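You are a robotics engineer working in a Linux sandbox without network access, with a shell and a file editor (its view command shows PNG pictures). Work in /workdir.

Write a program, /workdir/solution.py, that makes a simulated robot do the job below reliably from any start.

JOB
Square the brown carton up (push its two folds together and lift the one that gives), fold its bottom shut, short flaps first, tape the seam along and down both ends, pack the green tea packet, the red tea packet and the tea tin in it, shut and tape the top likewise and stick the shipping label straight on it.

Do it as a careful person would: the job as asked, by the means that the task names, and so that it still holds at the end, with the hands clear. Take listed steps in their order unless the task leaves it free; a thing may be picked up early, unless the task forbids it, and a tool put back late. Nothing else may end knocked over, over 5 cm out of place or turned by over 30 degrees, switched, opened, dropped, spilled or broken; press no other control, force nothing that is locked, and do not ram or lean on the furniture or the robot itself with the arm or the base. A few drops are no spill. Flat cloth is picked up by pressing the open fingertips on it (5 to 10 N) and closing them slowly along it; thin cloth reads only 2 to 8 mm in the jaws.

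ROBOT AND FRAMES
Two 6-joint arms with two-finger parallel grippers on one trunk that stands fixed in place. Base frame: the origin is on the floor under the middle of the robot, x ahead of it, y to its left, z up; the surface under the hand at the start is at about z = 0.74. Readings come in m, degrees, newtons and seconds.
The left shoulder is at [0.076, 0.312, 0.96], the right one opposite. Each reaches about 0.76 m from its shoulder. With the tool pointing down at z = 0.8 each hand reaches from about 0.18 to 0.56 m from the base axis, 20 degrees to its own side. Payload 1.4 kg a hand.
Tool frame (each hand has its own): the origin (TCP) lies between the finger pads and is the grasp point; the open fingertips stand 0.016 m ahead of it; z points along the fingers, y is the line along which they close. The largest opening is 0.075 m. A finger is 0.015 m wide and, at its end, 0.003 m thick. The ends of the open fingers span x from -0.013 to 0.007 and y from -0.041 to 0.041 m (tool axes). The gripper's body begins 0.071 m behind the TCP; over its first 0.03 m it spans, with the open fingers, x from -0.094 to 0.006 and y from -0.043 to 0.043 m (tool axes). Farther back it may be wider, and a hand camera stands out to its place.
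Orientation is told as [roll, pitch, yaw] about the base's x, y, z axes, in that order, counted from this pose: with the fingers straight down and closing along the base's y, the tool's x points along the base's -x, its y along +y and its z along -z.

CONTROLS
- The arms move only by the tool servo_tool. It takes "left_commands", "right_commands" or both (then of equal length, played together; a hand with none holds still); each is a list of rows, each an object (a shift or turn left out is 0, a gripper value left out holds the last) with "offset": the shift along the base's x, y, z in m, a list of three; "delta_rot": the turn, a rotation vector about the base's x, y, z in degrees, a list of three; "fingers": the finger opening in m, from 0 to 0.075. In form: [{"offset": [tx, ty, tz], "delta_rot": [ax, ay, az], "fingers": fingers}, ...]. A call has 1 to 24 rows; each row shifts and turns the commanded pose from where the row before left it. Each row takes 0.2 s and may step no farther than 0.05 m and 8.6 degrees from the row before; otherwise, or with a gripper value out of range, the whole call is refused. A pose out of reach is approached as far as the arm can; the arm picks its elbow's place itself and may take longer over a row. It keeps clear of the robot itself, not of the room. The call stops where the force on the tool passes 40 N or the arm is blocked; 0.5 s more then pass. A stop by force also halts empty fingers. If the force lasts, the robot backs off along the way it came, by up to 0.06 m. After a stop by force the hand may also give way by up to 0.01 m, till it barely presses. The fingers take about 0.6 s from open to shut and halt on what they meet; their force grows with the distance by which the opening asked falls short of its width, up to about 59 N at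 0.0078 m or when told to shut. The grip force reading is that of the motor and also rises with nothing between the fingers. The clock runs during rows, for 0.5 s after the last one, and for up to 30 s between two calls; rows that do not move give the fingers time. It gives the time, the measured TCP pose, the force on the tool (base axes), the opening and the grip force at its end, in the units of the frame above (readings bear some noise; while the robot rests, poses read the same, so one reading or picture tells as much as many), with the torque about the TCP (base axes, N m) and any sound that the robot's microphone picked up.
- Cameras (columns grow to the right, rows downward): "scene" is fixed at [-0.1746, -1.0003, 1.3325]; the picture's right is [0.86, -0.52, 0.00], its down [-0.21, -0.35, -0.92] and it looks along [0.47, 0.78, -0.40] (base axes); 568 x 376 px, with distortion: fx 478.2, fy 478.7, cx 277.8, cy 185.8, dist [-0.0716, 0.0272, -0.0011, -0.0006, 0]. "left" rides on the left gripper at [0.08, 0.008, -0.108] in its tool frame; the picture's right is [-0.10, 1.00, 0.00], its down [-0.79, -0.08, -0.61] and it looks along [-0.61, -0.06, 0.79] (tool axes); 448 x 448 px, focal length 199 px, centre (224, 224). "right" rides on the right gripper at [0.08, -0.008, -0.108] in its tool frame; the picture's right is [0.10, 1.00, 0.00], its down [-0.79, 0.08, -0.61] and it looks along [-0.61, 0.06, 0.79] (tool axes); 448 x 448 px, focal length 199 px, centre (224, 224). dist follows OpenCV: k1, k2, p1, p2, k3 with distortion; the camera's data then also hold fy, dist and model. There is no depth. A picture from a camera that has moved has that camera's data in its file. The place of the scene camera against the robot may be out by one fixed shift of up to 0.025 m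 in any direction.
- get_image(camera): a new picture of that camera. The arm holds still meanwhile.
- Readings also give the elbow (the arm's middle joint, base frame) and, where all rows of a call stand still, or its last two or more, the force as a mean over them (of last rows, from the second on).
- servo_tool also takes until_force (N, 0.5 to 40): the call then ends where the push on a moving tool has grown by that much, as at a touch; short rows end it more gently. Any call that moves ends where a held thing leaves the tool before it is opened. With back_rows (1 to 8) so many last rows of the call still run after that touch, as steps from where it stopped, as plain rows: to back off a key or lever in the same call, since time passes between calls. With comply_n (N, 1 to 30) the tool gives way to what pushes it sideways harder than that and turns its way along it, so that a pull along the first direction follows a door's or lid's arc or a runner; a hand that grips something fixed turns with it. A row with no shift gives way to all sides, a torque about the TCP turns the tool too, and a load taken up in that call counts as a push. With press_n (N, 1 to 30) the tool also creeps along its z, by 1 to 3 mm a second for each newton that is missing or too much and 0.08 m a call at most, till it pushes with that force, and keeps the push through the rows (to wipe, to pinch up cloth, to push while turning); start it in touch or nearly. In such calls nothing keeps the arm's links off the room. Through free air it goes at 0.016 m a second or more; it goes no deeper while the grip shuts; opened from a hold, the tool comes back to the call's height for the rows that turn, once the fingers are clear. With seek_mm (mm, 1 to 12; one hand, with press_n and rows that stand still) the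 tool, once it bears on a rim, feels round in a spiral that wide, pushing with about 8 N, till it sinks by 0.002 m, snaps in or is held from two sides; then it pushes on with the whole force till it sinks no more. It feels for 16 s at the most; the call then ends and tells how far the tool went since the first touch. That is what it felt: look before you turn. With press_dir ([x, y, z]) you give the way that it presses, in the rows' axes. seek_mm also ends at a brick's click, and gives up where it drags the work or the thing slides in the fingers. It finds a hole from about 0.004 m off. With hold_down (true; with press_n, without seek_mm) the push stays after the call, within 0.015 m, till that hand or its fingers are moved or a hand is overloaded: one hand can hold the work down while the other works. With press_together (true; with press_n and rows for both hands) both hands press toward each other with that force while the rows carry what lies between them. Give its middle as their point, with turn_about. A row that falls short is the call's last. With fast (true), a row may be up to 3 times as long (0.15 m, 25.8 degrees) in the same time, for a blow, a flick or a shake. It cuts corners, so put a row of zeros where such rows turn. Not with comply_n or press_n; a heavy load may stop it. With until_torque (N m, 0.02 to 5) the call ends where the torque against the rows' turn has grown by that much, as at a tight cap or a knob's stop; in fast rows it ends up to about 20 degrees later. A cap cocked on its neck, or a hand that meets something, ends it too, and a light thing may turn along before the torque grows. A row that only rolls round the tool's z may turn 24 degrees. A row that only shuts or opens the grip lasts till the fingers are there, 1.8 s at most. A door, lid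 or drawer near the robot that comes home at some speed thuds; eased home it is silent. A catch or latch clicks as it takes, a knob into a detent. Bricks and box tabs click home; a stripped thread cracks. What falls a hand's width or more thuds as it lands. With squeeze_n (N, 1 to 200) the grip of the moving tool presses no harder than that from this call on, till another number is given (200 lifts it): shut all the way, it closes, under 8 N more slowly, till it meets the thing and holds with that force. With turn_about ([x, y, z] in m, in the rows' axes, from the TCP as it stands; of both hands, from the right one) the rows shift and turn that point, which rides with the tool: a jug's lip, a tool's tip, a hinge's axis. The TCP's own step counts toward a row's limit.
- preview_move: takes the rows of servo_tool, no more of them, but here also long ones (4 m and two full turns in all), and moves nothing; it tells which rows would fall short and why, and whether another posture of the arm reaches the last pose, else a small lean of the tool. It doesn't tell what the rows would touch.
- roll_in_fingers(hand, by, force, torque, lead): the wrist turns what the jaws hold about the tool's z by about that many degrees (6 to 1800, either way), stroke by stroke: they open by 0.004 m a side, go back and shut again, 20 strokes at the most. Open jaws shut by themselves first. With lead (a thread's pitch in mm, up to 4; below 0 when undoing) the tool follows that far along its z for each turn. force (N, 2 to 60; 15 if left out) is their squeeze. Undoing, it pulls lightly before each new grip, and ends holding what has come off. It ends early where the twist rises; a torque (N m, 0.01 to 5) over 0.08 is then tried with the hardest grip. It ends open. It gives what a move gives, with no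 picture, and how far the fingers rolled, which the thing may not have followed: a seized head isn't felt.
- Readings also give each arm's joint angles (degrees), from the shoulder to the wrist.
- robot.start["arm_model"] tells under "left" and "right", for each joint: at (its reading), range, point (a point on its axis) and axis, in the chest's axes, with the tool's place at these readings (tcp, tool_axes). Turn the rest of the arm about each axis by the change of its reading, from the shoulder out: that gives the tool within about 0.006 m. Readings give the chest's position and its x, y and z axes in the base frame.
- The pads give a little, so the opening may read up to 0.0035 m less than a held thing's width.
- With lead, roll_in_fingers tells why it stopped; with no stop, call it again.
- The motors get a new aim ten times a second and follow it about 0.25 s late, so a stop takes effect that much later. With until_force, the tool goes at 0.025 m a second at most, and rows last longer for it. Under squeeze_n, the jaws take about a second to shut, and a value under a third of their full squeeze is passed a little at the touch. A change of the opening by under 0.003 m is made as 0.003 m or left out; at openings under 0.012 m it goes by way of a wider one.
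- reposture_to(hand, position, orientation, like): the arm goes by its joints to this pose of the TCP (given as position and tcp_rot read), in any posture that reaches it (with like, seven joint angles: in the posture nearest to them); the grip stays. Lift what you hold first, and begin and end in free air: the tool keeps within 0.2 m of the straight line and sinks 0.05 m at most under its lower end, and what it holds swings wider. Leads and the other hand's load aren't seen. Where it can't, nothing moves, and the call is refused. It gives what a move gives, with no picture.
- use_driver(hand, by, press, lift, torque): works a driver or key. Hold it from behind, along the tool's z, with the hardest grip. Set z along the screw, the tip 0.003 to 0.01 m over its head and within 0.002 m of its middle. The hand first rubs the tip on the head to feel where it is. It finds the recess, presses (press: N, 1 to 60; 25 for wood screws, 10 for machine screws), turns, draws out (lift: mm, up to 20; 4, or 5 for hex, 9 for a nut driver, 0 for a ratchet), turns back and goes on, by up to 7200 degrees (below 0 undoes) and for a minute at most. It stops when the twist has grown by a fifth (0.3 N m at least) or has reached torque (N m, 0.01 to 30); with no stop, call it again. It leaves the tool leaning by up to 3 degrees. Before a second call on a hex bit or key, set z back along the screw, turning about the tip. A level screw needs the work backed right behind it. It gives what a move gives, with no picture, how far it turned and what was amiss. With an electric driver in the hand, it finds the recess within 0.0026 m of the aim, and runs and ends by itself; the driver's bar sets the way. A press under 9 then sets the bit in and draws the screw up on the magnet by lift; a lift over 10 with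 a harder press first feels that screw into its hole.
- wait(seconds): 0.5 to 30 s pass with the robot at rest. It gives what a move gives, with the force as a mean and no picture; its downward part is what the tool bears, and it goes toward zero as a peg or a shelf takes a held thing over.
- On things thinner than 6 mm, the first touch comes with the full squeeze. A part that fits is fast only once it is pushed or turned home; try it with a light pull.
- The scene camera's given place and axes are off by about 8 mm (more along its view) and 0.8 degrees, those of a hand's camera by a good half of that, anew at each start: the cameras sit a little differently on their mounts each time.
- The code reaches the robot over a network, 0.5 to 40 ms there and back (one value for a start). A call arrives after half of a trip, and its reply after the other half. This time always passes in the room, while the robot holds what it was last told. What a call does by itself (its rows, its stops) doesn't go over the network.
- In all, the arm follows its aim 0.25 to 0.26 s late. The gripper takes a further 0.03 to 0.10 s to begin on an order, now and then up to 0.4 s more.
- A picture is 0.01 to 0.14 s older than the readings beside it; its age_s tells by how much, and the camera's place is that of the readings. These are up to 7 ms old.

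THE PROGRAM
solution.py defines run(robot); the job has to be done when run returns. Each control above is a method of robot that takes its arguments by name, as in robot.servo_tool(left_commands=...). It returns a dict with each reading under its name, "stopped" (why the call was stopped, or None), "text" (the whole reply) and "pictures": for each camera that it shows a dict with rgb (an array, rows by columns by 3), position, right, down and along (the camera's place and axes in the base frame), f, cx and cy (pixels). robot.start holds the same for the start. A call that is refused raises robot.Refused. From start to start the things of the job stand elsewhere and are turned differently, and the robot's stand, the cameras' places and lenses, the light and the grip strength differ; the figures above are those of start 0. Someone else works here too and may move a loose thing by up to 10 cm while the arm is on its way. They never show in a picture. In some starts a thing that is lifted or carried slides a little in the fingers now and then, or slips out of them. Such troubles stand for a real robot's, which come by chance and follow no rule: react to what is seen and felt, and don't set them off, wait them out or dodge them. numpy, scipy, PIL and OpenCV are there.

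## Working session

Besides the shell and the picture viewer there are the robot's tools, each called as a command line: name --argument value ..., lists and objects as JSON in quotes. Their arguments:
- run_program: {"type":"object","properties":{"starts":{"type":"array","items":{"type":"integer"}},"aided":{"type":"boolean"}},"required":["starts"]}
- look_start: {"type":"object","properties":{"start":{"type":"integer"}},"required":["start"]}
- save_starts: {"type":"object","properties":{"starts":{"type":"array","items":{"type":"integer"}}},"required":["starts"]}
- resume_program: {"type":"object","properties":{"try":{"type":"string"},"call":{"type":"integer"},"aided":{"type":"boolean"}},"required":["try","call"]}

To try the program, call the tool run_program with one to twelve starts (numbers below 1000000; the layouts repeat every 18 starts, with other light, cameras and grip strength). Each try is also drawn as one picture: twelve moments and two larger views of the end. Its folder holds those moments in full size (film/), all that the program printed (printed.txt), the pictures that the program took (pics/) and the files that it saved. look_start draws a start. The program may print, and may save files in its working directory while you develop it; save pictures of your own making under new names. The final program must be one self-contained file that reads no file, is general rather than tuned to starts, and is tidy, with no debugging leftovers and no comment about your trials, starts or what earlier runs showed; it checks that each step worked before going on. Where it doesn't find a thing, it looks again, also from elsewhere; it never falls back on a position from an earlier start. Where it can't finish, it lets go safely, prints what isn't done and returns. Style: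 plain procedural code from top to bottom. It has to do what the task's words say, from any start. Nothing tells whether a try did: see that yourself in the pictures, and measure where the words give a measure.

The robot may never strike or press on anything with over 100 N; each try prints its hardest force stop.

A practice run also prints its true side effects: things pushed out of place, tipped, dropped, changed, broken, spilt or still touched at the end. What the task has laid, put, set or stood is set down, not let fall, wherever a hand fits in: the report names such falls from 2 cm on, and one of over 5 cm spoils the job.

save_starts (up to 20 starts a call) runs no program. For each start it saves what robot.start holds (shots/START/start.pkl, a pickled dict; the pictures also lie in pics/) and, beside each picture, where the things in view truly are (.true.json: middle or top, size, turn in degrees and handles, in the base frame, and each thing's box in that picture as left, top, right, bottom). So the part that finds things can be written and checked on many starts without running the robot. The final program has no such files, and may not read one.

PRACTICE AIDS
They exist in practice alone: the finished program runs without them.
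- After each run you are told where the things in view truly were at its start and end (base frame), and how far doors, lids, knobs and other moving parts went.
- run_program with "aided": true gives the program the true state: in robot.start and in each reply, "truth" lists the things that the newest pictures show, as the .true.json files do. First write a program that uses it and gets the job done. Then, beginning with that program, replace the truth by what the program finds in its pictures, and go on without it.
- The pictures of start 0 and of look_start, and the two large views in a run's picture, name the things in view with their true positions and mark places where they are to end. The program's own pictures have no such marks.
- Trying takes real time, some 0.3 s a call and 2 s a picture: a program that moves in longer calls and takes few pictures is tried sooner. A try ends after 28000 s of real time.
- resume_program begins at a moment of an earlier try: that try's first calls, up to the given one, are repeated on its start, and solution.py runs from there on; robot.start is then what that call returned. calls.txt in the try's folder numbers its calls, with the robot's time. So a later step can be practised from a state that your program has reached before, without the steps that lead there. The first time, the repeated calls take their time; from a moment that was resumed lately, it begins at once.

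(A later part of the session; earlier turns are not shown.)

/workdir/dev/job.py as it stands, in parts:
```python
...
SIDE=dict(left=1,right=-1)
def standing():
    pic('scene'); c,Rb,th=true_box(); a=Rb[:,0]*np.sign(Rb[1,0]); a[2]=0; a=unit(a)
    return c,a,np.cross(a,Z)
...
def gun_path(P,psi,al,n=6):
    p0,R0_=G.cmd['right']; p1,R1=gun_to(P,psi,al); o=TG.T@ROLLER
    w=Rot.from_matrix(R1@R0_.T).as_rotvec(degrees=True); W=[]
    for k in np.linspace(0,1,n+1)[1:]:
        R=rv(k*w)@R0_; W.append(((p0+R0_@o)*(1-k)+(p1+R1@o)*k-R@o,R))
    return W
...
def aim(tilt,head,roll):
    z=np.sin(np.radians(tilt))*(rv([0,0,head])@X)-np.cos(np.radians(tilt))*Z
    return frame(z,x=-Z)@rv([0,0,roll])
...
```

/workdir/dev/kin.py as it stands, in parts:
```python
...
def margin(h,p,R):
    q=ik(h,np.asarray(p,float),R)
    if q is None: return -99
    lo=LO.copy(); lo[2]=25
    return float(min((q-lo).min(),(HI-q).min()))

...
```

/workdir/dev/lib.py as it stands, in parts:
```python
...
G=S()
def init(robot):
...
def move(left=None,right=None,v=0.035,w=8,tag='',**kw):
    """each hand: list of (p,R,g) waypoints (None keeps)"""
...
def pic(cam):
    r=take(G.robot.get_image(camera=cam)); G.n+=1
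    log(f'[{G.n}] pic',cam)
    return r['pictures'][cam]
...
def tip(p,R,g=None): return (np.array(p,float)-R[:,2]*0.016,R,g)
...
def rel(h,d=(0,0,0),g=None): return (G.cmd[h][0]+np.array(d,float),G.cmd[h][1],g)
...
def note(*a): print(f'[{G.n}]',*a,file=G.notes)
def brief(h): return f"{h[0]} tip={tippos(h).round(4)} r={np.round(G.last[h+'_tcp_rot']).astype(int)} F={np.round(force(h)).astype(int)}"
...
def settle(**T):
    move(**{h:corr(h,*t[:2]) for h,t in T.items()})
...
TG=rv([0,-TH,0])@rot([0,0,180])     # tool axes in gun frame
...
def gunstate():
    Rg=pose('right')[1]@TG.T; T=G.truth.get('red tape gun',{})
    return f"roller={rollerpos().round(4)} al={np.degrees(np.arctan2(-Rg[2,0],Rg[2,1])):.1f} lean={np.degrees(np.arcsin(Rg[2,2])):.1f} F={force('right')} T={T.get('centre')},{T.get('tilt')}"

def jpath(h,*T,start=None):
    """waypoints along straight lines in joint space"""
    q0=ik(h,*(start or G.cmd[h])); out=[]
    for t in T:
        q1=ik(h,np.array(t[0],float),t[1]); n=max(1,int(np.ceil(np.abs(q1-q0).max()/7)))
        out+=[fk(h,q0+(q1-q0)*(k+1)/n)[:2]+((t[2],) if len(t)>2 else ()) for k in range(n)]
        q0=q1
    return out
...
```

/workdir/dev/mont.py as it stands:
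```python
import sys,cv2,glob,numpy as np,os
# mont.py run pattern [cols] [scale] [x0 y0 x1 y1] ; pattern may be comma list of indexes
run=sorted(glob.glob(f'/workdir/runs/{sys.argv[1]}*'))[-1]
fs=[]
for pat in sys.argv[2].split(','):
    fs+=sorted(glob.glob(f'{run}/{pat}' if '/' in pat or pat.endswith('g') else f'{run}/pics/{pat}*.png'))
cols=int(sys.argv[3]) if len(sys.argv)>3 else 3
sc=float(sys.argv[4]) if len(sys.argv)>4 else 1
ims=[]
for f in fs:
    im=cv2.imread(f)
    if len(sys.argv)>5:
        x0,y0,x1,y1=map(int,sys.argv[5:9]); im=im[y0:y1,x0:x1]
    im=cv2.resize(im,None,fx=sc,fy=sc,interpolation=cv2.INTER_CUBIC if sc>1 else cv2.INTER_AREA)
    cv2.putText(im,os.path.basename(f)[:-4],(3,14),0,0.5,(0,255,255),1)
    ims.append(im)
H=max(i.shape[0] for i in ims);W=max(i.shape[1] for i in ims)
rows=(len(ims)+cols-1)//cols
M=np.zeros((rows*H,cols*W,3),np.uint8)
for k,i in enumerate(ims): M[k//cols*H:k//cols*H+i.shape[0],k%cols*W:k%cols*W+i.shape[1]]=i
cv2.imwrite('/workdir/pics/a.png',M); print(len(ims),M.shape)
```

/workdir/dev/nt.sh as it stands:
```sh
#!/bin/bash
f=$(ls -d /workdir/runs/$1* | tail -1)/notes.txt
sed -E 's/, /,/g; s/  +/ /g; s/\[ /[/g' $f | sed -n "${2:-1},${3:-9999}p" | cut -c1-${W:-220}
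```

resume_program --try "038_start0" --call 160 --aided true

```text
start 0: the program ran to its end; ended at 342 s after 18 calls; force stops 0; side effects: order carton back bottom is still touched; order gun is still touched; picture: runs/039_start0/film.png
truly, at the start (base frame, m): brown carton middle [0.43, -0.141, 0.742], turned -91.0 degrees; tea packet middle [0.379, 0.246, 0.768], turned -91.0 degrees; brown carton inside top [0.385, -0.141, 0.818], turned -91.0 degrees; tea packet middle [0.376, 0.084, 0.768], turned -91.0 degrees; tea tin middle [0.378, 0.165, 0.768], turned -91.0 degrees; shipping label middle [0.548, 0.162, 0.823], turned -91.0 degrees; brown carton left bottom flap middle [0.345, -0.11, 0.748], turned to 0.0 degrees (shut 90.0, open 0.0); brown carton front bottom flap middle [0.341, -0.14, 0.742], turned to 0.0 degrees (shut 90.0, open 0.0); brown carton left wall middle [0.43, -0.111, 0.748], turned to 2.0 degrees (shut 90.0, open 0.0); brown carton back bottom flap middle [0.339, -0.29, 0.751], turned to 0.0 degrees (shut 90.0, open 0.0); brown carton left top flap middle [0.515, -0.112, 0.748], turned to 0.0 degrees (shut 90.0, open 0.0); brown carton back wall middle [0.427, -0.291, 0.751], turned to 178.0 degrees (shut 90.0, open 0.0); brown carton right bottom flap middle [0.342, -0.32, 0.744], turned to -0.0 degrees (shut 90.0, open 0.0); brown carton front top flap middle [0.519, -0.143, 0.742], turned to 0.0 degrees (shut 90.0, open 0.0); brown carton right wall middle [0.427, -0.321, 0.744], turned to 2.0 degrees (shut 90.0, open 0.0); brown carton back top flap middle [0.516, -0.292, 0.751], turned to 0.0 degrees (shut 90.0, open 0.0)
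truly, at the end (base frame, m): brown carton middle [0.368, -0.221, 0.866], turned -48.0 degrees; tea packet middle [0.379, 0.246, 0.768], turned -91.0 degrees; brown carton inside top [0.425, -0.17, 0.911], turned -48.0 degrees; tea packet middle [0.377, 0.084, 0.768], turned -91.0 degrees; tea tin middle [0.378, 0.165, 0.768], turned -91.0 degrees; shipping label middle [0.548, 0.162, 0.823], turned -91.0 degrees; red tape gun middle [0.246, 0.03, 1.03], turned -46.0 degrees; brown carton left bottom flap middle [0.38, -0.12, 0.913], turned to 90.0 degrees (shut 90.0, open 0.0); brown carton back bottom flap middle [0.457, -0.147, 0.917], turned to 90.3 degrees (shut 90.0, open 0.0); brown carton back wall middle [0.485, -0.121, 0.866], turned to 91.6 degrees (shut 90.0, open 0.0); brown carton left wall middle [0.356, -0.091, 0.866], turned to 88.4 degrees (shut 90.0, open 0.0); brown carton front bottom flap middle [0.396, -0.195, 0.917], turned to 90.3 degrees (shut 90.0, open 0.0); brown carton right bottom flap middle [0.473, -0.222, 0.913], turned to 90.0 degrees (shut 90.0, open 0.0); brown carton back top flap middle [0.486, -0.121, 0.778], turned to -1.7 degrees (shut 90.0, open 0.0); brown carton left top flap middle [0.356, -0.091, 0.781], turned to -0.0 degrees (shut 90.0, open 0.0); brown carton right wall middle [0.498, -0.251, 0.866], turned to 88.4 degrees (shut 90.0, open 0.0)
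truly, parts that move: brown carton left bottom flap turns from 90 (shut) to 0 (open) degrees: 0 at the start, 0 to 90.2 on the way, 90 at the end; brown carton front bottom flap turns from 90 (shut) to 0 (open) degrees: 0 at the start, 0 to 90.3 on the way, 90.3 at the end; brown carton left wall turns from 90 (shut) to 0 (open) degrees: 2 at the start, 2 to 88.4 on the way, 88.4 at the end; brown carton back bottom flap turns from 90 (shut) to 0 (open) degrees: 0 at the start, 0 to 90.3 on the way, 90.3 at the end; brown carton left top flap turns from 90 (shut) to 0 (open) degrees: 0 at the start, 0 to 0 on the way, -0 at the end; brown carton back wall turns from 90 (shut) to 0 (open) degrees: 178 at the start, 91.6 to 178 on the way, 91.6 at the end; brown carton right bottom flap turns from 90 (shut) to 0 (open) degrees: -0 at the start, -0 to 90 on the way, 90 at the end; brown carton front top flap turns from 90 (shut) to 0 (open) degrees: 0 at the start, 0 to 3.5 on the way, 3.5 at the end
```

```bash
cd /workdir; dev/nt.sh 039; python3 dev/mont.py 039 'pics/*left.png' 2 1.3
```

```text
[0] resumed (np.float64(0.0004828427124746481),'/workdir/runs/038_start0/rec.jsonl')
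[2] 0.106 s 0.108 f -0.008 z 0.066 al=37.8 lean=-1.7 F=[0.5 -3.1 1.1] T=[0.3,-0.038,1.061],92
[2] box [0.42 -0.168 0.866] yaw 39 up bbf=90 fbf=90 ftf=4 lbf=90 rbf=90 th 88.4
[3] 0.116 s 0.123 f -0.007 z 0.059 al=37.0 lean=-2.1 F=[0.9 -1.3 -3.2] T=[0.29,-0.024,1.052],92
[3] box [0.42 -0.168 0.866] yaw 39 up bbf=90 fbf=90 ftf=4 lbf=90 rbf=90 th 88.4
[4] 0.118 s 0.124 f -0.008 z 0.048 al=37.0 lean=-1.8 F=[-0.2 0.2 -3.4] T=[0.287,-0.021,1.04],92
[4] box [0.42 -0.168 0.866] yaw 39 up bbf=90 fbf=90 ftf=4 lbf=90 rbf=90 th 88.4
[5] 0.118 s 0.122 f -0.009 z 0.041 al=36.5 lean=-1.7 F=[-2.6 2.9 -0.9] T=[0.287,-0.021,1.033],92
[5] box [0.42 -0.168 0.866] yaw 39 up bbf=90 fbf=90 ftf=4 lbf=90 rbf=90 th 88.4
[6] HEARD rip ['heard']
[6] 0.118 s 0.122 f -0.010 z 0.026 al=36.4 lean=-1.5 F=[-2.8 0.8 -1.7] T=[0.287,-0.022,1.018],92
[6] box [0.42 -0.168 0.866] yaw 39 up bbf=90 fbf=90 ftf=4 lbf=90 rbf=90 th 88.4
[7] HEARD rip ['heard']
[7] 0.118 s 0.122 f -0.009 z 0.011 al=36.6 lean=-1.9 F=[-3. 3.1 -1.2] T=[0.287,-0.022,1.003],92
[7] box [0.42 -0.168 0.866] yaw 39 up bbf=90 fbf=90 ftf=4 lbf=90 rbf=90 th 88.4
[8] 0.118 s 0.122 f -0.010 z -0.003 al=36.5 lean=-1.9 F=[-1.9 2.2 -1. ] T=[0.287,-0.023,0.989],93
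[8] box [0.42 -0.168 0.866] yaw 39 up bbf=90 fbf=90 ftf=4 lbf=90 rbf=90 th 88.4
[10] 43 s 0.117 f -0.006 z -0.000 al=43.5 lean=-2.9 F=[-2.3 3.1 -5.6] T=[0.301,-0.039,1.0],93
[10] box [0.424 -0.17 0.866] yaw 41 up bbf=90 btf=-2 fbf=90 lbf=90 rbf=90 th 88.4
[11] HEARD snap ['heard']
[11] 51 s 0.119 f -0.002 z 0.002 al=51.4 lean=-3.1 F=[-4.3 3.4 -5.2] T=[0.312,-0.052,1.008],93
[11] box [0.424 -0.17 0.866] yaw 41 up bbf=90 btf=-2 fbf=90 lbf=90 rbf=90 th 88.4
[12] 59 s 0.120 f 0.008 z 0.008 al=59.6 lean=-4.7 F=[-5. 4. -4.4] T=[0.328,-0.065,1.019],95
[12] box [0.427 -0.171 0.866] yaw 42 up bbf=90 btf=-2 fbf=90 lbf=90 rbf=90 th 88.4
[13] 67 s 0.121 f 0.017 z 0.016 al=67.8 lean=-6.4 F=[-5.1 3.4 -1.1] T=[0.343,-0.077,1.027],96
[13] box [0.427 -0.171 0.866] yaw 42 up bbf=90 btf=-2 fbf=90 lbf=90 rbf=90 th 88.4
[14] away s 0.153 f 0.001 z 0.022 al=57.6 lean=-2.9 F=[0.4 -0.7 -4.1] T=[0.304,-0.039,1.032],93
[14] box [0.427 -0.171 0.866] yaw 42 up bbf=90 btf=-2 fbf=90 lbf=90 rbf=90 th 88.4
[15] away s 0.183 f -0.001 z 0.020 al=57.6 lean=-2.7 F=[-0.1 -4. -6.1] T=[0.284,-0.017,1.03],92
[15] box [0.427 -0.171 0.866] yaw 42 up bbf=90 btf=-2 fbf=90 lbf=90 rbf=90 th 88.4
[16] away s 0.213 f -0.001 z 0.021 al=57.8 lean=-2.7 F=[1. -4.4 -6.7] T=[0.266,0.005,1.03],92
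[16] box [0.427 -0.171 0.866] yaw 42 up bbf=90 btf=-2 fbf=90 lbf=90 rbf=90 th 88.4
[17] away s 0.245 f -0.001 z 0.021 al=58.0 lean=-2.6 F=[1.1 -3.3 -5.5] T=[0.246,0.03,1.03],92
[17] box [0.427 -0.171 0.866] yaw 42 up bbf=90 btf=-2 fbf=90 lbf=90 rbf=90 th 88.4
2 (582, 1164, 3)
```

View /workdir/pics/a.png

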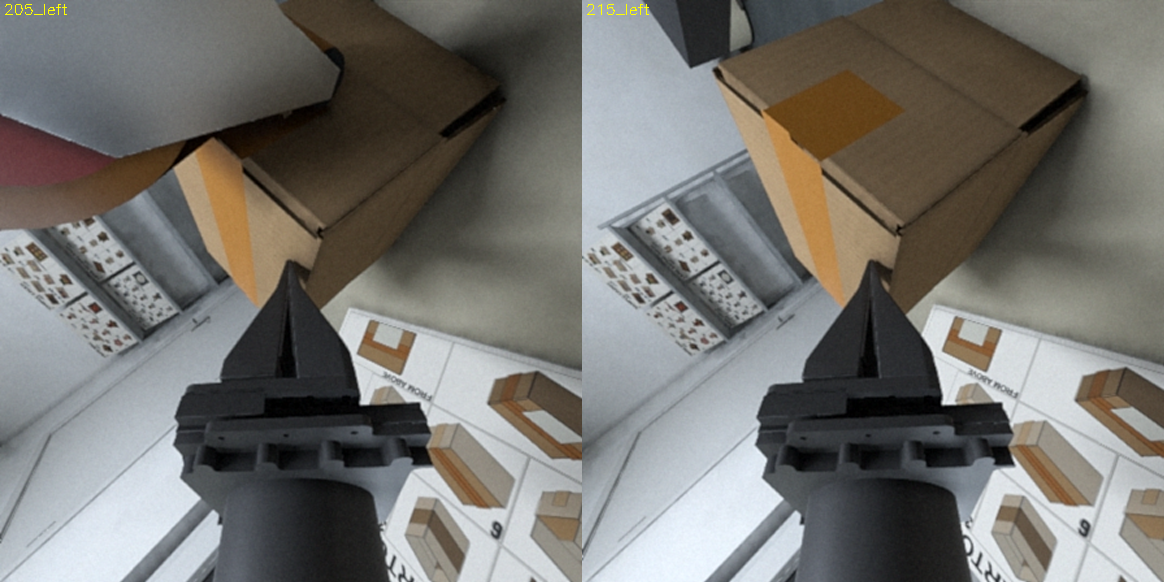

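```bash
cd /workdir; cat >> dev/job.py <<'E'
def gun_back():
    ux=rv([0,0,11])@X; H=np.array([0.409,-0.537,0.772])+0.045*ux; R=rv([0,0,22])@TG
    move(right=jpath('right',(H+[0,0,0.25],R)),v=0.03,w=6); move(right=(H+[0,0,0.04],R)); note(gunstate())
    move(right=(H+[0,0,0.005],R),v=0.006); note(gunstate()); move(right=(None,None,0.06)); move(right=rel('right',[0,0,0.12])); pic('scene'); note(gunstate(),G.truth['red tape gun']['yaw'])
E
cat > solution.py <<'E'
import sys; sys.path.insert(0,'/workdir/dev')
from job import *
def run(robot):
    init(robot)
    c,a,f=standing(); psi=np.degrees(np.arctan2(a[1],a[0]))
    G.dq=np.radians([0.3,-0.4,1.1,-3.6,-0.6,0.9])
    move(left=rel('left',[0,0,0.03]),v=0.01); move(left=jpath('left',(np.array([0.45,0.1,1.05]),aim(50,-40,-70)),(np.array([0.35,0.4,1.0]),aim(45,0,0),0.075)))
    move(right=gun_path(c+0.2*a+0.12*Z,psi,50),v=0.03)
    move(right=gun_path(c-0.1*a+0.13*Z,psi,60),v=0.03)
    gun_back()
    L=np.array([0.548,0.162,0.823])
    for R,p in ((aim(80,0,90),L+[-0.2,0,0.06]),(aim(80,-60,90),L+[-0.11,0.13,0.03])):
        move(left=jpath('left',(p,R))); pic('left')
E
tail -1 runs/039_start0/calls.txt; python3 dev/dry.py 039 178 0.427 -0.171 0.866 132 2>&1 | tail
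```

```text
178 341.7 s get_image
  File "/workdir/dev/dry.py", line 26, in <module>
    os.chdir('/tmp'); r=R(); runpy.run_path('/workdir/solution.py')['run'](r); print('ok',G.n,'calls',round(r.t),'s')
                             ~~~~~~~~~~~~~~~~~~~~~~~~~~~~~~~~~~~~~~~~~~~~~^^^
  File "/workdir/solution.py", line 10, in run
    gun_back()
    ~~~~~~~~^^
  File "/workdir/dev/job.py", line 223, in gun_back
    move(right=(H+[0,0,0.005],R),v=0.006); note(gunstate()); move(right=(None,None,0.06)); move(right=rel('right',[0,0,0.12])); pic('scene'); note(gunstate(),G.truth['red tape gun']['yaw'])
                                                                                                                                                              ~~~~~~~^^^^^^^^^^^^^^^^
KeyError: 'red tape gun'
```

```bash
cd /workdir; sed -i "s/G.truth\['red tape gun'\]\['yaw'\]/G.truth.get('red tape gun',{}).get('yaw')/" dev/job.py; sed -i 's/0.13,0.03\]/0.13,0.05]/' solution.py; python3 dev/dry.py 039 178 0.427 -0.171 0.866 132 2>&1 | tail -5
```

```text
    ~~~~^^^^^^^^^^^^^^^^^^^^^^^^^^
  File "/workdir/dev/lib.py", line 62, in move
    if margin(h,p,R)<0: note('  !! out of range',h,p,rpy_of(R),ik(h,p,R)); raise RuntimeError('range')
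                                                                           ^^^^^^^^^^^^^^^^^^^^^^^^^^^
RuntimeError: range
```

resume_program --try "039_start0" --call 178 --aided true

```text
start 0: the program crashed; ended at 372 s after 14 calls; force stops 0; side effects: none; picture: runs/040_start0/film.png
truly, at the start (base frame, m): brown carton middle [0.43, -0.141, 0.742], turned -91.0 degrees; tea packet middle [0.379, 0.246, 0.768], turned -91.0 degrees; brown carton inside top [0.385, -0.141, 0.818], turned -91.0 degrees; tea packet middle [0.376, 0.084, 0.768], turned -91.0 degrees; tea tin middle [0.378, 0.165, 0.768], turned -91.0 degrees; shipping label middle [0.548, 0.162, 0.823], turned -91.0 degrees; brown carton left bottom flap middle [0.345, -0.11, 0.748], turned to 0.0 degrees (shut 90.0, open 0.0); brown carton front bottom flap middle [0.341, -0.14, 0.742], turned to 0.0 degrees (shut 90.0, open 0.0); brown carton left wall middle [0.43, -0.111, 0.748], turned to 2.0 degrees (shut 90.0, open 0.0); brown carton back bottom flap middle [0.339, -0.29, 0.751], turned to 0.0 degrees (shut 90.0, open 0.0); brown carton left top flap middle [0.515, -0.112, 0.748], turned to 0.0 degrees (shut 90.0, open 0.0); brown carton back wall middle [0.427, -0.291, 0.751], turned to 178.0 degrees (shut 90.0, open 0.0); brown carton right bottom flap middle [0.342, -0.32, 0.744], turned to -0.0 degrees (shut 90.0, open 0.0); brown carton front top flap middle [0.519, -0.143, 0.742], turned to 0.0 degrees (shut 90.0, open 0.0); brown carton right wall middle [0.427, -0.321, 0.744], turned to 2.0 degrees (shut 90.0, open 0.0); brown carton back top flap middle [0.516, -0.292, 0.751], turned to 0.0 degrees (shut 90.0, open 0.0)
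truly, at the end (base frame, m): brown carton middle [0.371, -0.216, 0.866], turned -48.0 degrees; tea packet middle [0.379, 0.246, 0.768], turned -91.0 degrees; brown carton inside top [0.429, -0.165, 0.911], turned -48.0 degrees; tea packet middle [0.377, 0.084, 0.768], turned -91.0 degrees; tea tin middle [0.378, 0.165, 0.768], turned -91.0 degrees; shipping label middle [0.548, 0.162, 0.823], turned -91.0 degrees; red tape gun middle [0.497, -0.502, 0.777], turned 20.0 degrees; parts board middle [0.501, -0.509, 0.744], turned -81.0 degrees; parts board middle [0.478, 0.163, 0.744], turned -91.0 degrees; label feeder middle [0.574, 0.162, 0.785], turned -91.0 degrees; brown carton left wall middle [0.359, -0.087, 0.866], turned to 88.4 degrees (shut 90.0, open 0.0); brown carton left top flap middle [0.359, -0.087, 0.782], turned to -0.0 degrees (shut 90.0, open 0.0); tea towel middle [0.479, 0.396, 0.768], its own corners [[0.487, 0.495, 0.749], [0.587, 0.453, 0.745], [0.543, 0.396, 0.775], [0.363, 0.404, 0.745]], 17% lying open; brown carton right wall middle [0.501, -0.246, 0.866], turned to 88.4 degrees (shut 90.0, open 0.0); brown carton right top flap middle [0.501, -0.246, 0.782], turned to 0.0 degrees (shut 90.0, open 0.0); washing tub middle [0.496, 0.415, 0.77], turned -90.0 degrees
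truly, parts that move: brown carton left bottom flap turns from 90 (shut) to 0 (open) degrees: 0 at the start, 0 to 90.1 on the way, 90 at the end; brown carton front bottom flap turns from 90 (shut) to 0 (open) degrees: 0 at the start, 0 to 90.3 on the way, 90.3 at the end; brown carton left wall turns from 90 (shut) to 0 (open) degrees: 2 at the start, 2 to 88.4 on the way, 88.4 at the end; brown carton back bottom flap turns from 90 (shut) to 0 (open) degrees: 0 at the start, 0 to 90.3 on the way, 90.3 at the end; brown carton left top flap turns from 90 (shut) to 0 (open) degrees: 0 at the start, 0 to 0 on the way, -0 at the end; brown carton back wall turns from 90 (shut) to 0 (open) degrees: 178 at the start, 91.6 to 178 on the way, 91.6 at the end; brown carton right bottom flap turns from 90 (shut) to 0 (open) degrees: -0 at the start, -0 to 90 on the way, 90 at the end; brown carton front top flap turns from 90 (shut) to 0 (open) degrees: 0 at the start, 0 to 0.6 on the way, 0.6 at the end
Traceback (most recent call last):
  File "solution.py", line 13, in run
    move(left=jpath('left',(p,R))); pic('left')
    ~~~~^^^^^^^^^^^^^^^^^^^^^^^^^^
  File "/workdir/dev/lib.py", line 62, in move
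    if margin(h,p,R)<0: note('  !! out of range',h,p,rpy_of(R),ik(h,p,R)); raise RuntimeError('range')
                                                                           ^^^^^^^^^^^^^^^^^^^^^^^^^^^
RuntimeError: range
```

```bash
cd /workdir; dev/nt.sh 040; tail -1 runs/040*/calls.txt; python3 dev/mont.py 040 'pics/*left.png' 2 2
```

```text
[0] resumed (np.float64(9.999999999998899e-05),'/workdir/runs/039_start0/rec.jsonl')
[8] roller=[0.6279 -0.4912 0.7945] al=85.9 lean=86.0 F=[0.2 -0.2 -1.5] T=[0.482,-0.493,0.806],6
[9] roller=[0.6417 -0.496 0.7791] al=151.0 lean=87.8 F=[-1.2 -0.3 1.4] T=[0.495,-0.499,0.783],2
[12] roller=[0.645 -0.4987 0.9008] al=176.6 lean=87.1 F=[-0.1 -0.7 -0.9] T=[0.497,-0.502,0.777],0 20.0
[14] !! out of range left [0.4523 0.2124 0.8037] [53.7747 5.124 -136.6384] [-5.7147 28.5058 150.8998 -46.9835 60.7545 120.4013]
192 372.0 s get_image
2 (896, 1792, 3)
```

View /workdir/pics/a.png

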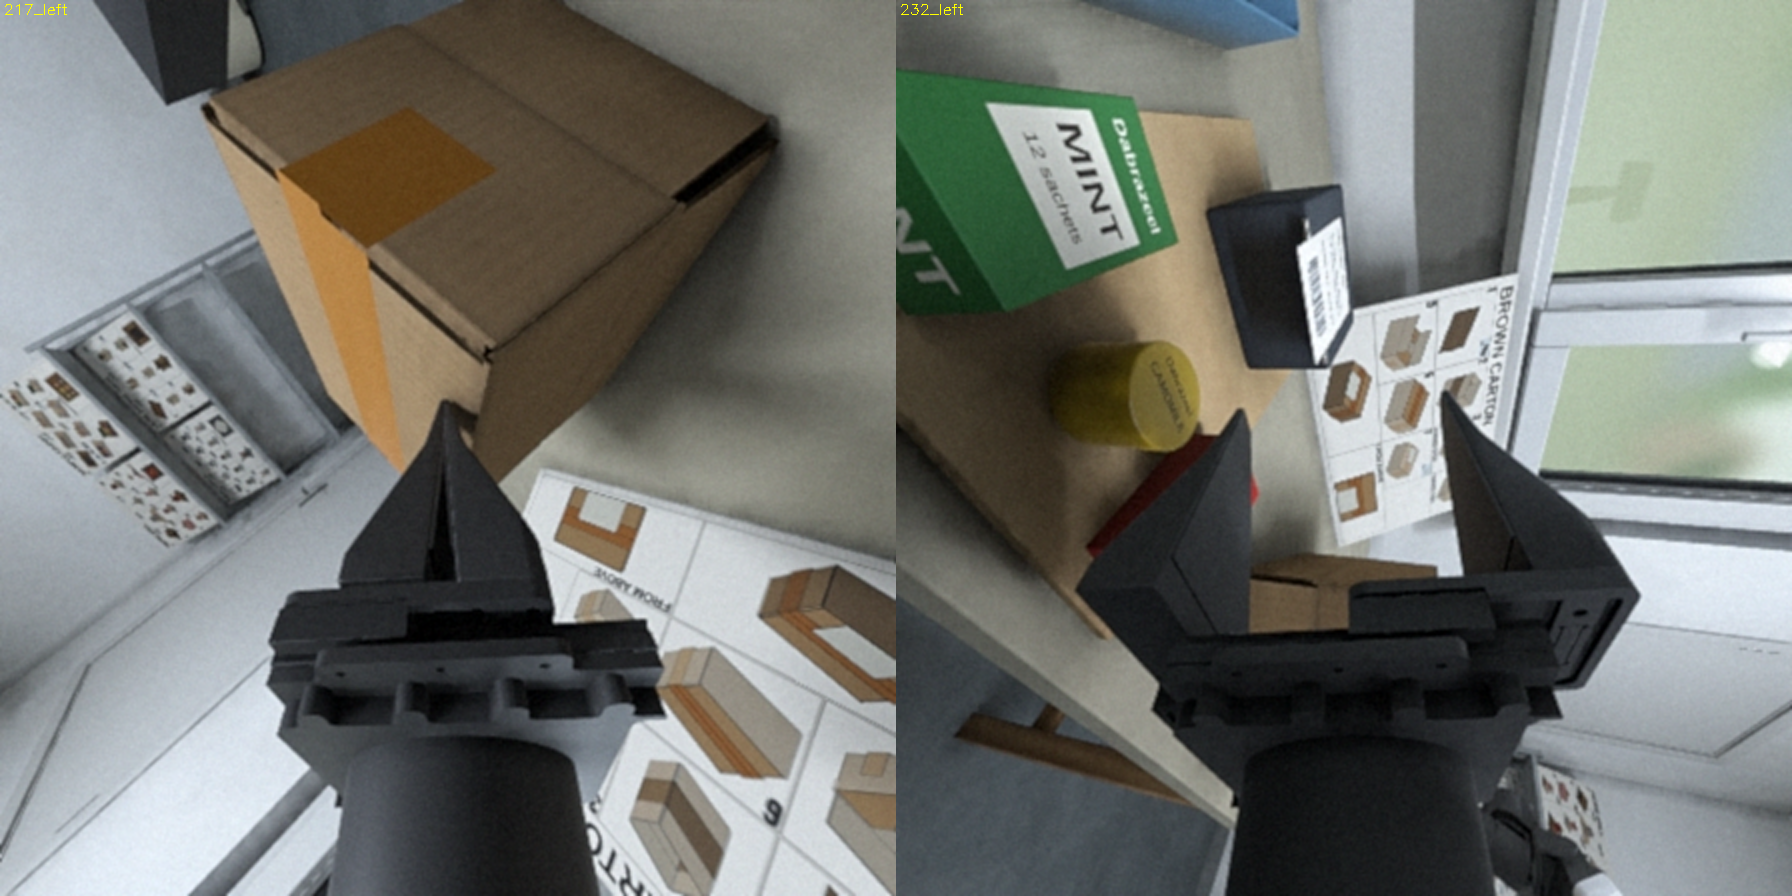

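```bash
cd /workdir; cat > solution.py <<'E'
import sys; sys.path.insert(0,'/workdir/dev')
from job import *
def lab(tag):
    t=G.truth.get('shipping label',{}); note(tag,brief('left'),G.last['left_finger_gap'],{k:v for k,v in t.items() if k not in('name','box')})
def run(robot):
    init(robot)
    note(G.truth.get('label feeder'))
    L=np.array([0.548,0.162,0.823]); R=aim(78,-5,90); P=L-0.039*X
    t=tip(P-0.04*X,R,0.03); move(left=t); settle(left=t); pic('left'); lab('before')
    E=G.cmd['left'][0]-t[0]
    move(left=rel('left',0.04*X),v=0.008); pic('left'); lab('at')
    move(left=(None,None,0.0)); move(left=(None,None,0.0)); pic('left'); lab('shut')
    for k in range(4):
        move(left=rel('left',[-0.02,0,0.01]),v=0.004); lab('pull')
    pic('left'); move(left=rel('left',[-0.03,0,0.08]),v=0.01); pic('left'); pic('scene'); lab('up')
E
python3 dev/dry.py 040 192 0.427 -0.171 0.866 132 2>&1 | tail -5
```

```text
                            ~~~~^^^^^^^^
  File "/workdir/dev/lib.py", line 62, in move
    if margin(h,p,R)<0: note('  !! out of range',h,p,rpy_of(R),ik(h,p,R)); raise RuntimeError('range')
                                                                           ^^^^^^^^^^^^^^^^^^^^^^^^^^^
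RuntimeError: range
```

resume_program --try "040_start0" --call 192 --aided true

```text
start 0: the program crashed; ended at 372 s after 0 calls; force stops 0; side effects: none; picture: runs/041_start0/film.png
truly, at the start (base frame, m): brown carton middle [0.43, -0.141, 0.742], turned -91.0 degrees; tea packet middle [0.379, 0.246, 0.768], turned -91.0 degrees; brown carton inside top [0.385, -0.141, 0.818], turned -91.0 degrees; tea packet middle [0.376, 0.084, 0.768], turned -91.0 degrees; tea tin middle [0.378, 0.165, 0.768], turned -91.0 degrees; shipping label middle [0.548, 0.162, 0.823], turned -91.0 degrees; brown carton left bottom flap middle [0.345, -0.11, 0.748], turned to 0.0 degrees (shut 90.0, open 0.0); brown carton front bottom flap middle [0.341, -0.14, 0.742], turned to 0.0 degrees (shut 90.0, open 0.0); brown carton left wall middle [0.43, -0.111, 0.748], turned to 2.0 degrees (shut 90.0, open 0.0); brown carton back bottom flap middle [0.339, -0.29, 0.751], turned to 0.0 degrees (shut 90.0, open 0.0); brown carton left top flap middle [0.515, -0.112, 0.748], turned to 0.0 degrees (shut 90.0, open 0.0); brown carton back wall middle [0.427, -0.291, 0.751], turned to 178.0 degrees (shut 90.0, open 0.0); brown carton right bottom flap middle [0.342, -0.32, 0.744], turned to -0.0 degrees (shut 90.0, open 0.0); brown carton front top flap middle [0.519, -0.143, 0.742], turned to 0.0 degrees (shut 90.0, open 0.0); brown carton right wall middle [0.427, -0.321, 0.744], turned to 2.0 degrees (shut 90.0, open 0.0); brown carton back top flap middle [0.516, -0.292, 0.751], turned to 0.0 degrees (shut 90.0, open 0.0)
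truly, at the end (base frame, m): brown carton middle [0.371, -0.216, 0.866], turned -48.0 degrees; tea packet middle [0.379, 0.246, 0.768], turned -91.0 degrees; brown carton inside top [0.429, -0.165, 0.911], turned -48.0 degrees; tea packet middle [0.377, 0.084, 0.768], turned -91.0 degrees; tea tin middle [0.378, 0.165, 0.768], turned -91.0 degrees; shipping label middle [0.548, 0.162, 0.823], turned -91.0 degrees; red tape gun middle [0.502, -0.501, 0.777], turned 21.0 degrees; parts board middle [0.501, -0.509, 0.744], turned -81.0 degrees; parts board middle [0.478, 0.163, 0.744], turned -91.0 degrees; label feeder middle [0.574, 0.162, 0.785], turned -91.0 degrees; brown carton left wall middle [0.359, -0.087, 0.866], turned to 88.4 degrees (shut 90.0, open 0.0); brown carton left top flap middle [0.359, -0.087, 0.782], turned to -0.0 degrees (shut 90.0, open 0.0); tea towel middle [0.479, 0.396, 0.768], its own corners [[0.487, 0.495, 0.749], [0.587, 0.453, 0.745], [0.543, 0.396, 0.775], [0.363, 0.404, 0.745]], 17% lying open; brown carton right wall middle [0.501, -0.246, 0.866], turned to 88.4 degrees (shut 90.0, open 0.0); brown carton right top flap middle [0.501, -0.246, 0.782], turned to 0.0 degrees (shut 90.0, open 0.0); washing tub middle [0.496, 0.415, 0.77], turned -90.0 degrees
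truly, parts that move: brown carton left bottom flap turns from 90 (shut) to 0 (open) degrees: 0 at the start, 0 to 90 on the way, 90 at the end; brown carton front bottom flap turns from 90 (shut) to 0 (open) degrees: 0 at the start, 0 to 90.3 on the way, 90.3 at the end; brown carton left wall turns from 90 (shut) to 0 (open) degrees: 2 at the start, 2 to 88.4 on the way, 88.4 at the end; brown carton back bottom flap turns from 90 (shut) to 0 (open) degrees: 0 at the start, 0 to 90.3 on the way, 90.3 at the end; brown carton left top flap turns from 90 (shut) to 0 (open) degrees: 0 at the start, 0 to 0 on the way, -0 at the end; brown carton back wall turns from 90 (shut) to 0 (open) degrees: 178 at the start, 91.6 to 178 on the way, 91.6 at the end; brown carton right bottom flap turns from 90 (shut) to 0 (open) degrees: -0 at the start, -0 to 90 on the way, 90 at the end; brown carton front top flap turns from 90 (shut) to 0 (open) degrees: 0 at the start, 0 to 0.6 on the way, 0.6 at the end
Traceback (most recent call last):
  File "solution.py", line 9, in run
    t=tip(P-0.04*X,R,0.03); move(left=t); settle(left=t); pic('left'); lab('before')
                            ~~~~^^^^^^^^
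  File "/workdir/dev/lib.py", line 62, in move
    if margin(h,p,R)<0: note('  !! out of range',h,p,rpy_of(R),ik(h,p,R)); raise RuntimeError('range')
                                                                           ^^^^^^^^^^^^^^^^^^^^^^^^^^^
RuntimeError: range
```

```bash
cd /workdir; dev/nt.sh 041; tail -1 runs/041*/calls.txt; python3 dev/mont.py 041 '*' 4 1
```

```text
[0] resumed (np.float64(0.0011643650760993557),'/workdir/runs/040_start0/rec.jsonl')
[0] {'name': 'label feeder','centre': [0.574,0.162,0.785],'size': [0.12,0.118,0.075],'yaw': -91.0,'tilt': 0,'foot_top_z': [0.748,0.823]}
[0] !! out of range left [0.4534 0.1634 0.8263] [78. 0. -95.] [-36.1617 49.69 146.6502 -92.3904 120.4075 82.834 ]
192 371.9 s get_image
1 (448, 1792, 3)
```

View /workdir/pics/a.png

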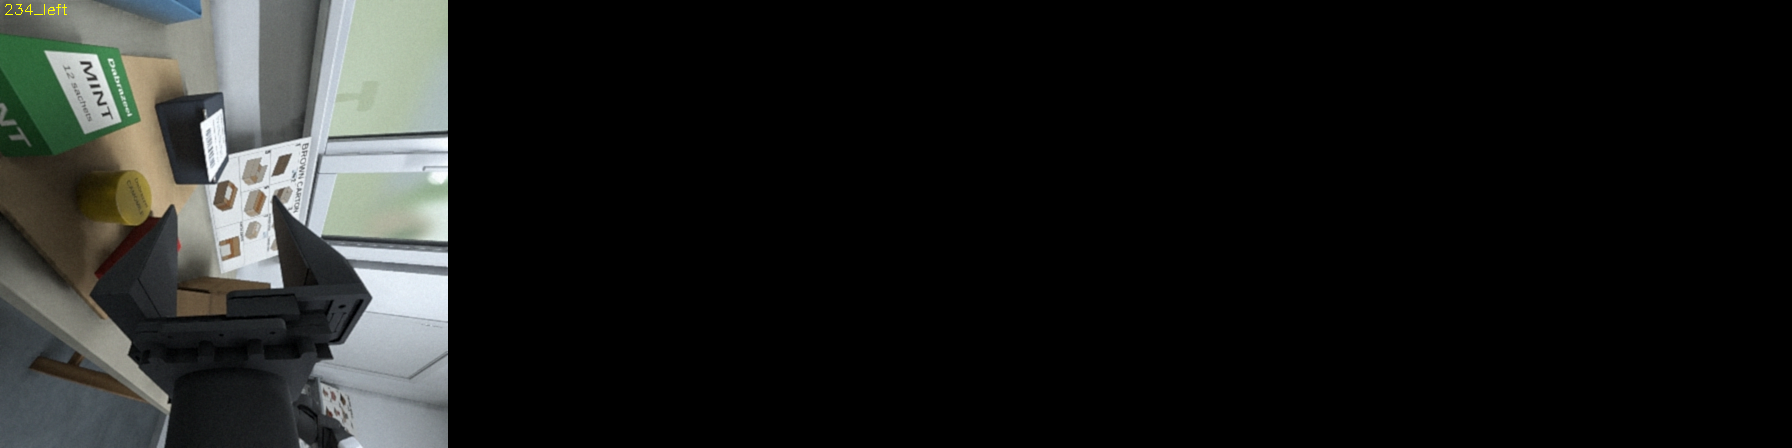

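```bash
cd /workdir/dev; python3 - <<'E'
from job import *
Ls={0:(0.548,0.162,0),1:(0.516,0.065,0),2:(0.516,0.165,0),4:(0.642,-0.032,3),6:(0.504,0.015,1),7:(0.46,0.116,0),8:(0.566,0.165,0),9:(0.449,0.06,172),13:(0.466,0.065,0),14:(0.611,0.095,-2)}
for k,(x,y,yaw) in Ls.items():
  u=rv([0,0,yaw])@X; P=np.array([x,y,0.823])-0.042*u
  for h in SIDE:
    out=[]
    for head in (-90,-60,-30,0,30,60,90):
      ok=[t for t in range(40,95,5) if max(min(margin(h,*tip(P-d*aim(90,head,0)[:,2],aim(t,head,r))[:2]) for d in (0,0.03)) for r in (90,-90))>5]
      out.append(f'{head}:{max(ok) if ok else "-"}')
    print(k,h,' '.join(out))
E
```

```text
0 left -90:70 -60:85 -30:70 0:75 30:85 60:55 90:-
0 right -90:- -60:- -30:- 0:90 30:90 60:90 90:90
1 left -90:80 -60:80 -30:70 0:80 30:80 60:- 90:-
1 right -90:- -60:- -30:- 0:90 30:80 60:80 90:90
2 left -90:75 -60:85 -30:70 0:70 30:85 60:60 90:-
2 right -90:- -60:- -30:- 0:90 30:90 60:90 90:90
4 left -90:90 -60:90 -30:85 0:90 30:90 60:- 90:-
4 right -90:- -60:- -30:90 0:90 30:85 60:90 90:-
6 left -90:90 -60:80 -30:70 0:85 30:80 60:- 90:-
6 right -90:- -60:- -30:75 0:85 30:75 60:80 90:90
7 left -90:80 -60:80 -30:65 0:75 30:80 60:50 90:-
7 right -90:- -60:- -30:- 0:90 30:80 60:80 90:90
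8 left -90:65 -60:85 -30:75 0:75 30:85 60:50 90:-
8 right -90:- -60:- -30:- 0:90 30:90 60:90 90:90
9 left -90:80 -60:80 -30:70 0:80 30:80 60:- 90:-
9 right -90:- -60:- -30:- 0:90 30:80 60:85 90:90
13 left -90:80 -60:75 -30:65 0:80 30:80 60:- 90:-
13 right -90:- -60:- -30:- 0:90 30:75 60:75 90:90
14 left -90:- -60:90 -30:80 0:85 30:90 60:- 90:-
14 right -90:- -60:- -30:- 0:90 30:90 60:90 90:90
```

```bash
cd /workdir; sed -i 's/R=aim(78,-5,90); P=L-0.039\*X/R=aim(68,0,90); P=L-0.041*X-0.002*Z/' solution.py; python3 dev/dry.py 040 192 0.427 -0.171 0.866 132 2>&1 | tail -5
```

```text
call 1 left margin 6 [0.452 0.162 0.827] [-37.4083  37.4772 144.1653 -64.6829 124.2813  74.0133]
ok 16 calls 14 s
```

resume_program --try "040_start0" --call 192 --aided true

```text
start 0: the program ran to its end; ended at 387 s after 16 calls; force stops 0; side effects: order label is still touched; picture: runs/042_start0/film.png
truly, at the start (base frame, m): brown carton middle [0.43, -0.141, 0.742], turned -91.0 degrees; tea packet middle [0.379, 0.246, 0.768], turned -91.0 degrees; brown carton inside top [0.385, -0.141, 0.818], turned -91.0 degrees; tea packet middle [0.376, 0.084, 0.768], turned -91.0 degrees; tea tin middle [0.378, 0.165, 0.768], turned -91.0 degrees; shipping label middle [0.548, 0.162, 0.823], turned -91.0 degrees; brown carton left bottom flap middle [0.345, -0.11, 0.748], turned to 0.0 degrees (shut 90.0, open 0.0); brown carton front bottom flap middle [0.341, -0.14, 0.742], turned to 0.0 degrees (shut 90.0, open 0.0); brown carton left wall middle [0.43, -0.111, 0.748], turned to 2.0 degrees (shut 90.0, open 0.0); brown carton back bottom flap middle [0.339, -0.29, 0.751], turned to 0.0 degrees (shut 90.0, open 0.0); brown carton left top flap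 middle [0.515, -0.112, 0.748], turned to 0.0 degrees (shut 90.0, open 0.0); brown carton back wall middle [0.427, -0.291, 0.751], turned to 178.0 degrees (shut 90.0, open 0.0); brown carton right bottom flap middle [0.342, -0.32, 0.744], turned to -0.0 degrees (shut 90.0, open 0.0); brown carton front top flap middle [0.519, -0.143, 0.742], turned to 0.0 degrees (shut 90.0, open 0.0); brown carton right wall middle [0.427, -0.321, 0.744], turned to 2.0 degrees (shut 90.0, open 0.0); brown carton back top flap middle [0.516, -0.292, 0.751], turned to 0.0 degrees (shut 90.0, open 0.0)
truly, at the end (base frame, m): brown carton middle [0.371, -0.216, 0.866], turned -48.0 degrees; tea packet middle [0.38, 0.245, 0.768], turned -91.0 degrees; brown carton inside top [0.429, -0.165, 0.911], turned -48.0 degrees; tea packet middle [0.378, 0.083, 0.768], turned -91.0 degrees; tea tin middle [0.379, 0.164, 0.768], turned -91.0 degrees; shipping label middle [0.43, 0.163, 0.911], turned -91.0 degrees; red tape gun middle [0.502, -0.501, 0.777], turned 21.0 degrees; parts board middle [0.501, -0.509, 0.744], turned -81.0 degrees; parts board middle [0.479, 0.163, 0.744], turned -91.0 degrees; label feeder middle [0.575, 0.162, 0.785], turned -91.0 degrees; brown carton left wall middle [0.359, -0.087, 0.866], turned to 88.4 degrees (shut 90.0, open 0.0); brown carton right wall middle [0.501, -0.246, 0.866], turned to 88.4 degrees (shut 90.0, open 0.0); brown carton left top flap middle [0.359, -0.087, 0.782], turned to -0.0 degrees (shut 90.0, open 0.0); tea towel middle [0.479, 0.396, 0.768], its own corners [[0.487, 0.495, 0.749], [0.587, 0.453, 0.745], [0.543, 0.396, 0.775], [0.363, 0.404, 0.745]], 17% lying open; brown carton right top flap middle [0.501, -0.246, 0.782],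 turned to 0.0 degrees (shut 90.0, open 0.0); brown carton right bottom flap middle [0.477, -0.217, 0.913], turned to 90.0 degrees (shut 90.0, open 0.0)
truly, parts that move: brown carton left bottom flap turns from 90 (shut) to 0 (open) degrees: 0 at the start, 0 to 0 on the way, 0 at the end; brown carton front bottom flap turns from 90 (shut) to 0 (open) degrees: 0 at the start, 0 to 0 on the way, 0 at the end; brown carton left wall turns from 90 (shut) to 0 (open) degrees: 2 at the start, 2 to 88.4 on the way, 88.4 at the end; brown carton back bottom flap turns from 90 (shut) to 0 (open) degrees: 0 at the start, 0 to 0 on the way, 0 at the end; brown carton left top flap turns from 90 (shut) to 0 (open) degrees: 0 at the start, 0 to 0 on the way, -0 at the end; brown carton back wall turns from 90 (shut) to 0 (open) degrees: 178 at the start, 91.6 to 178 on the way, 91.6 at the end; brown carton right bottom flap turns from 90 (shut) to 0 (open) degrees: -0 at the start, -0 to 90 on the way, 90 at the end; brown carton front top flap turns from 90 (shut) to 0 (open) degrees: 0 at the start, 0 to 0 on the way, 0 at the end
```

```bash
cd /workdir; dev/nt.sh 042; tail -1 runs/042*/calls.txt; python3 dev/mont.py 042 '*' 4 1
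```

```text
[0] resumed (np.float64(0.0011643650760993557),'/workdir/runs/040_start0/rec.jsonl')
[0] {'name': 'label feeder','centre': [0.574,0.162,0.785],'size': [0.12,0.118,0.075],'yaw': -91.0,'tilt': 0,'foot_top_z': [0.748,0.823]}
[3] before l tip=[0.4658 0.1618 0.8185] r=[68 0 -90] F=[-2 2 2] 0.03 {'centre': [0.548,0.162,0.823],'size': [0.076,0.114,0.0],'yaw': -91.0,'tilt': 0,'foot_top_z': [0.822,0.824]}
[5] at l tip=[0.5066 0.1624 0.8196] r=[68 -1 -90] F=[-2 1 2] 0.03 {'centre': [0.548,0.162,0.823],'size': [0.076,0.114,0.0],'yaw': -91.0,'tilt': 0,'foot_top_z': [0.822,0.824]}
[8] shut l tip=[0.5117 0.1611 0.8314] r=[70 0 -90] F=[-4 0 6] 0.0004 {'centre': [0.551,0.162,0.83],'size': [0.076,0.114,0.0],'yaw': -90.0,'tilt': 0,'foot_top_z': [0.823,0.837]}
[9] pull l tip=[0.4883 0.1615 0.8276] r=[68 0 -91] F=[2 0 -5] 0.0 {'centre': [0.518,0.165,0.842],'size': [0.076,0.114,0.0],'yaw': -91.0,'tilt': 45,'foot_top_z': [0.815,0.869]}
[10] pull l tip=[0.4664 0.1607 0.8369] r=[67 0 -91] F=[2 -1 -3] 0.0004 {'centre': [0.507,0.163,0.832],'size': [0.076,0.114,0.0],'yaw': -91.0,'tilt': 3,'foot_top_z': [0.823,0.841]}
[11] pull l tip=[0.4478 0.1605 0.8475] r=[67 0 -91] F=[2 1 -4] 0.0004 {'centre': [0.488,0.163,0.837],'size': [0.076,0.114,0.0],'yaw': -91.0,'tilt': 14,'foot_top_z': [0.823,0.851]}
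[12] pull l tip=[0.428 0.1608 0.8583] r=[67 0 -91] F=[1 -1 -3] 0.0004 {'centre': [0.467,0.164,0.843],'size': [0.076,0.114,0.0],'yaw': -91.0,'tilt': 21,'foot_top_z': [0.823,0.862]}
[16] up l tip=[0.3987 0.1601 0.9393] r=[67 0 -91] F=[1 2 -3] 0.0004 {'centre': [0.43,0.163,0.911],'size': [0.076,0.114,0.0],'yaw': -91.0,'tilt': 37,'foot_top_z': [0.879,0.942]}
208 386.6 s get_image
7 (896, 2272, 3)
```

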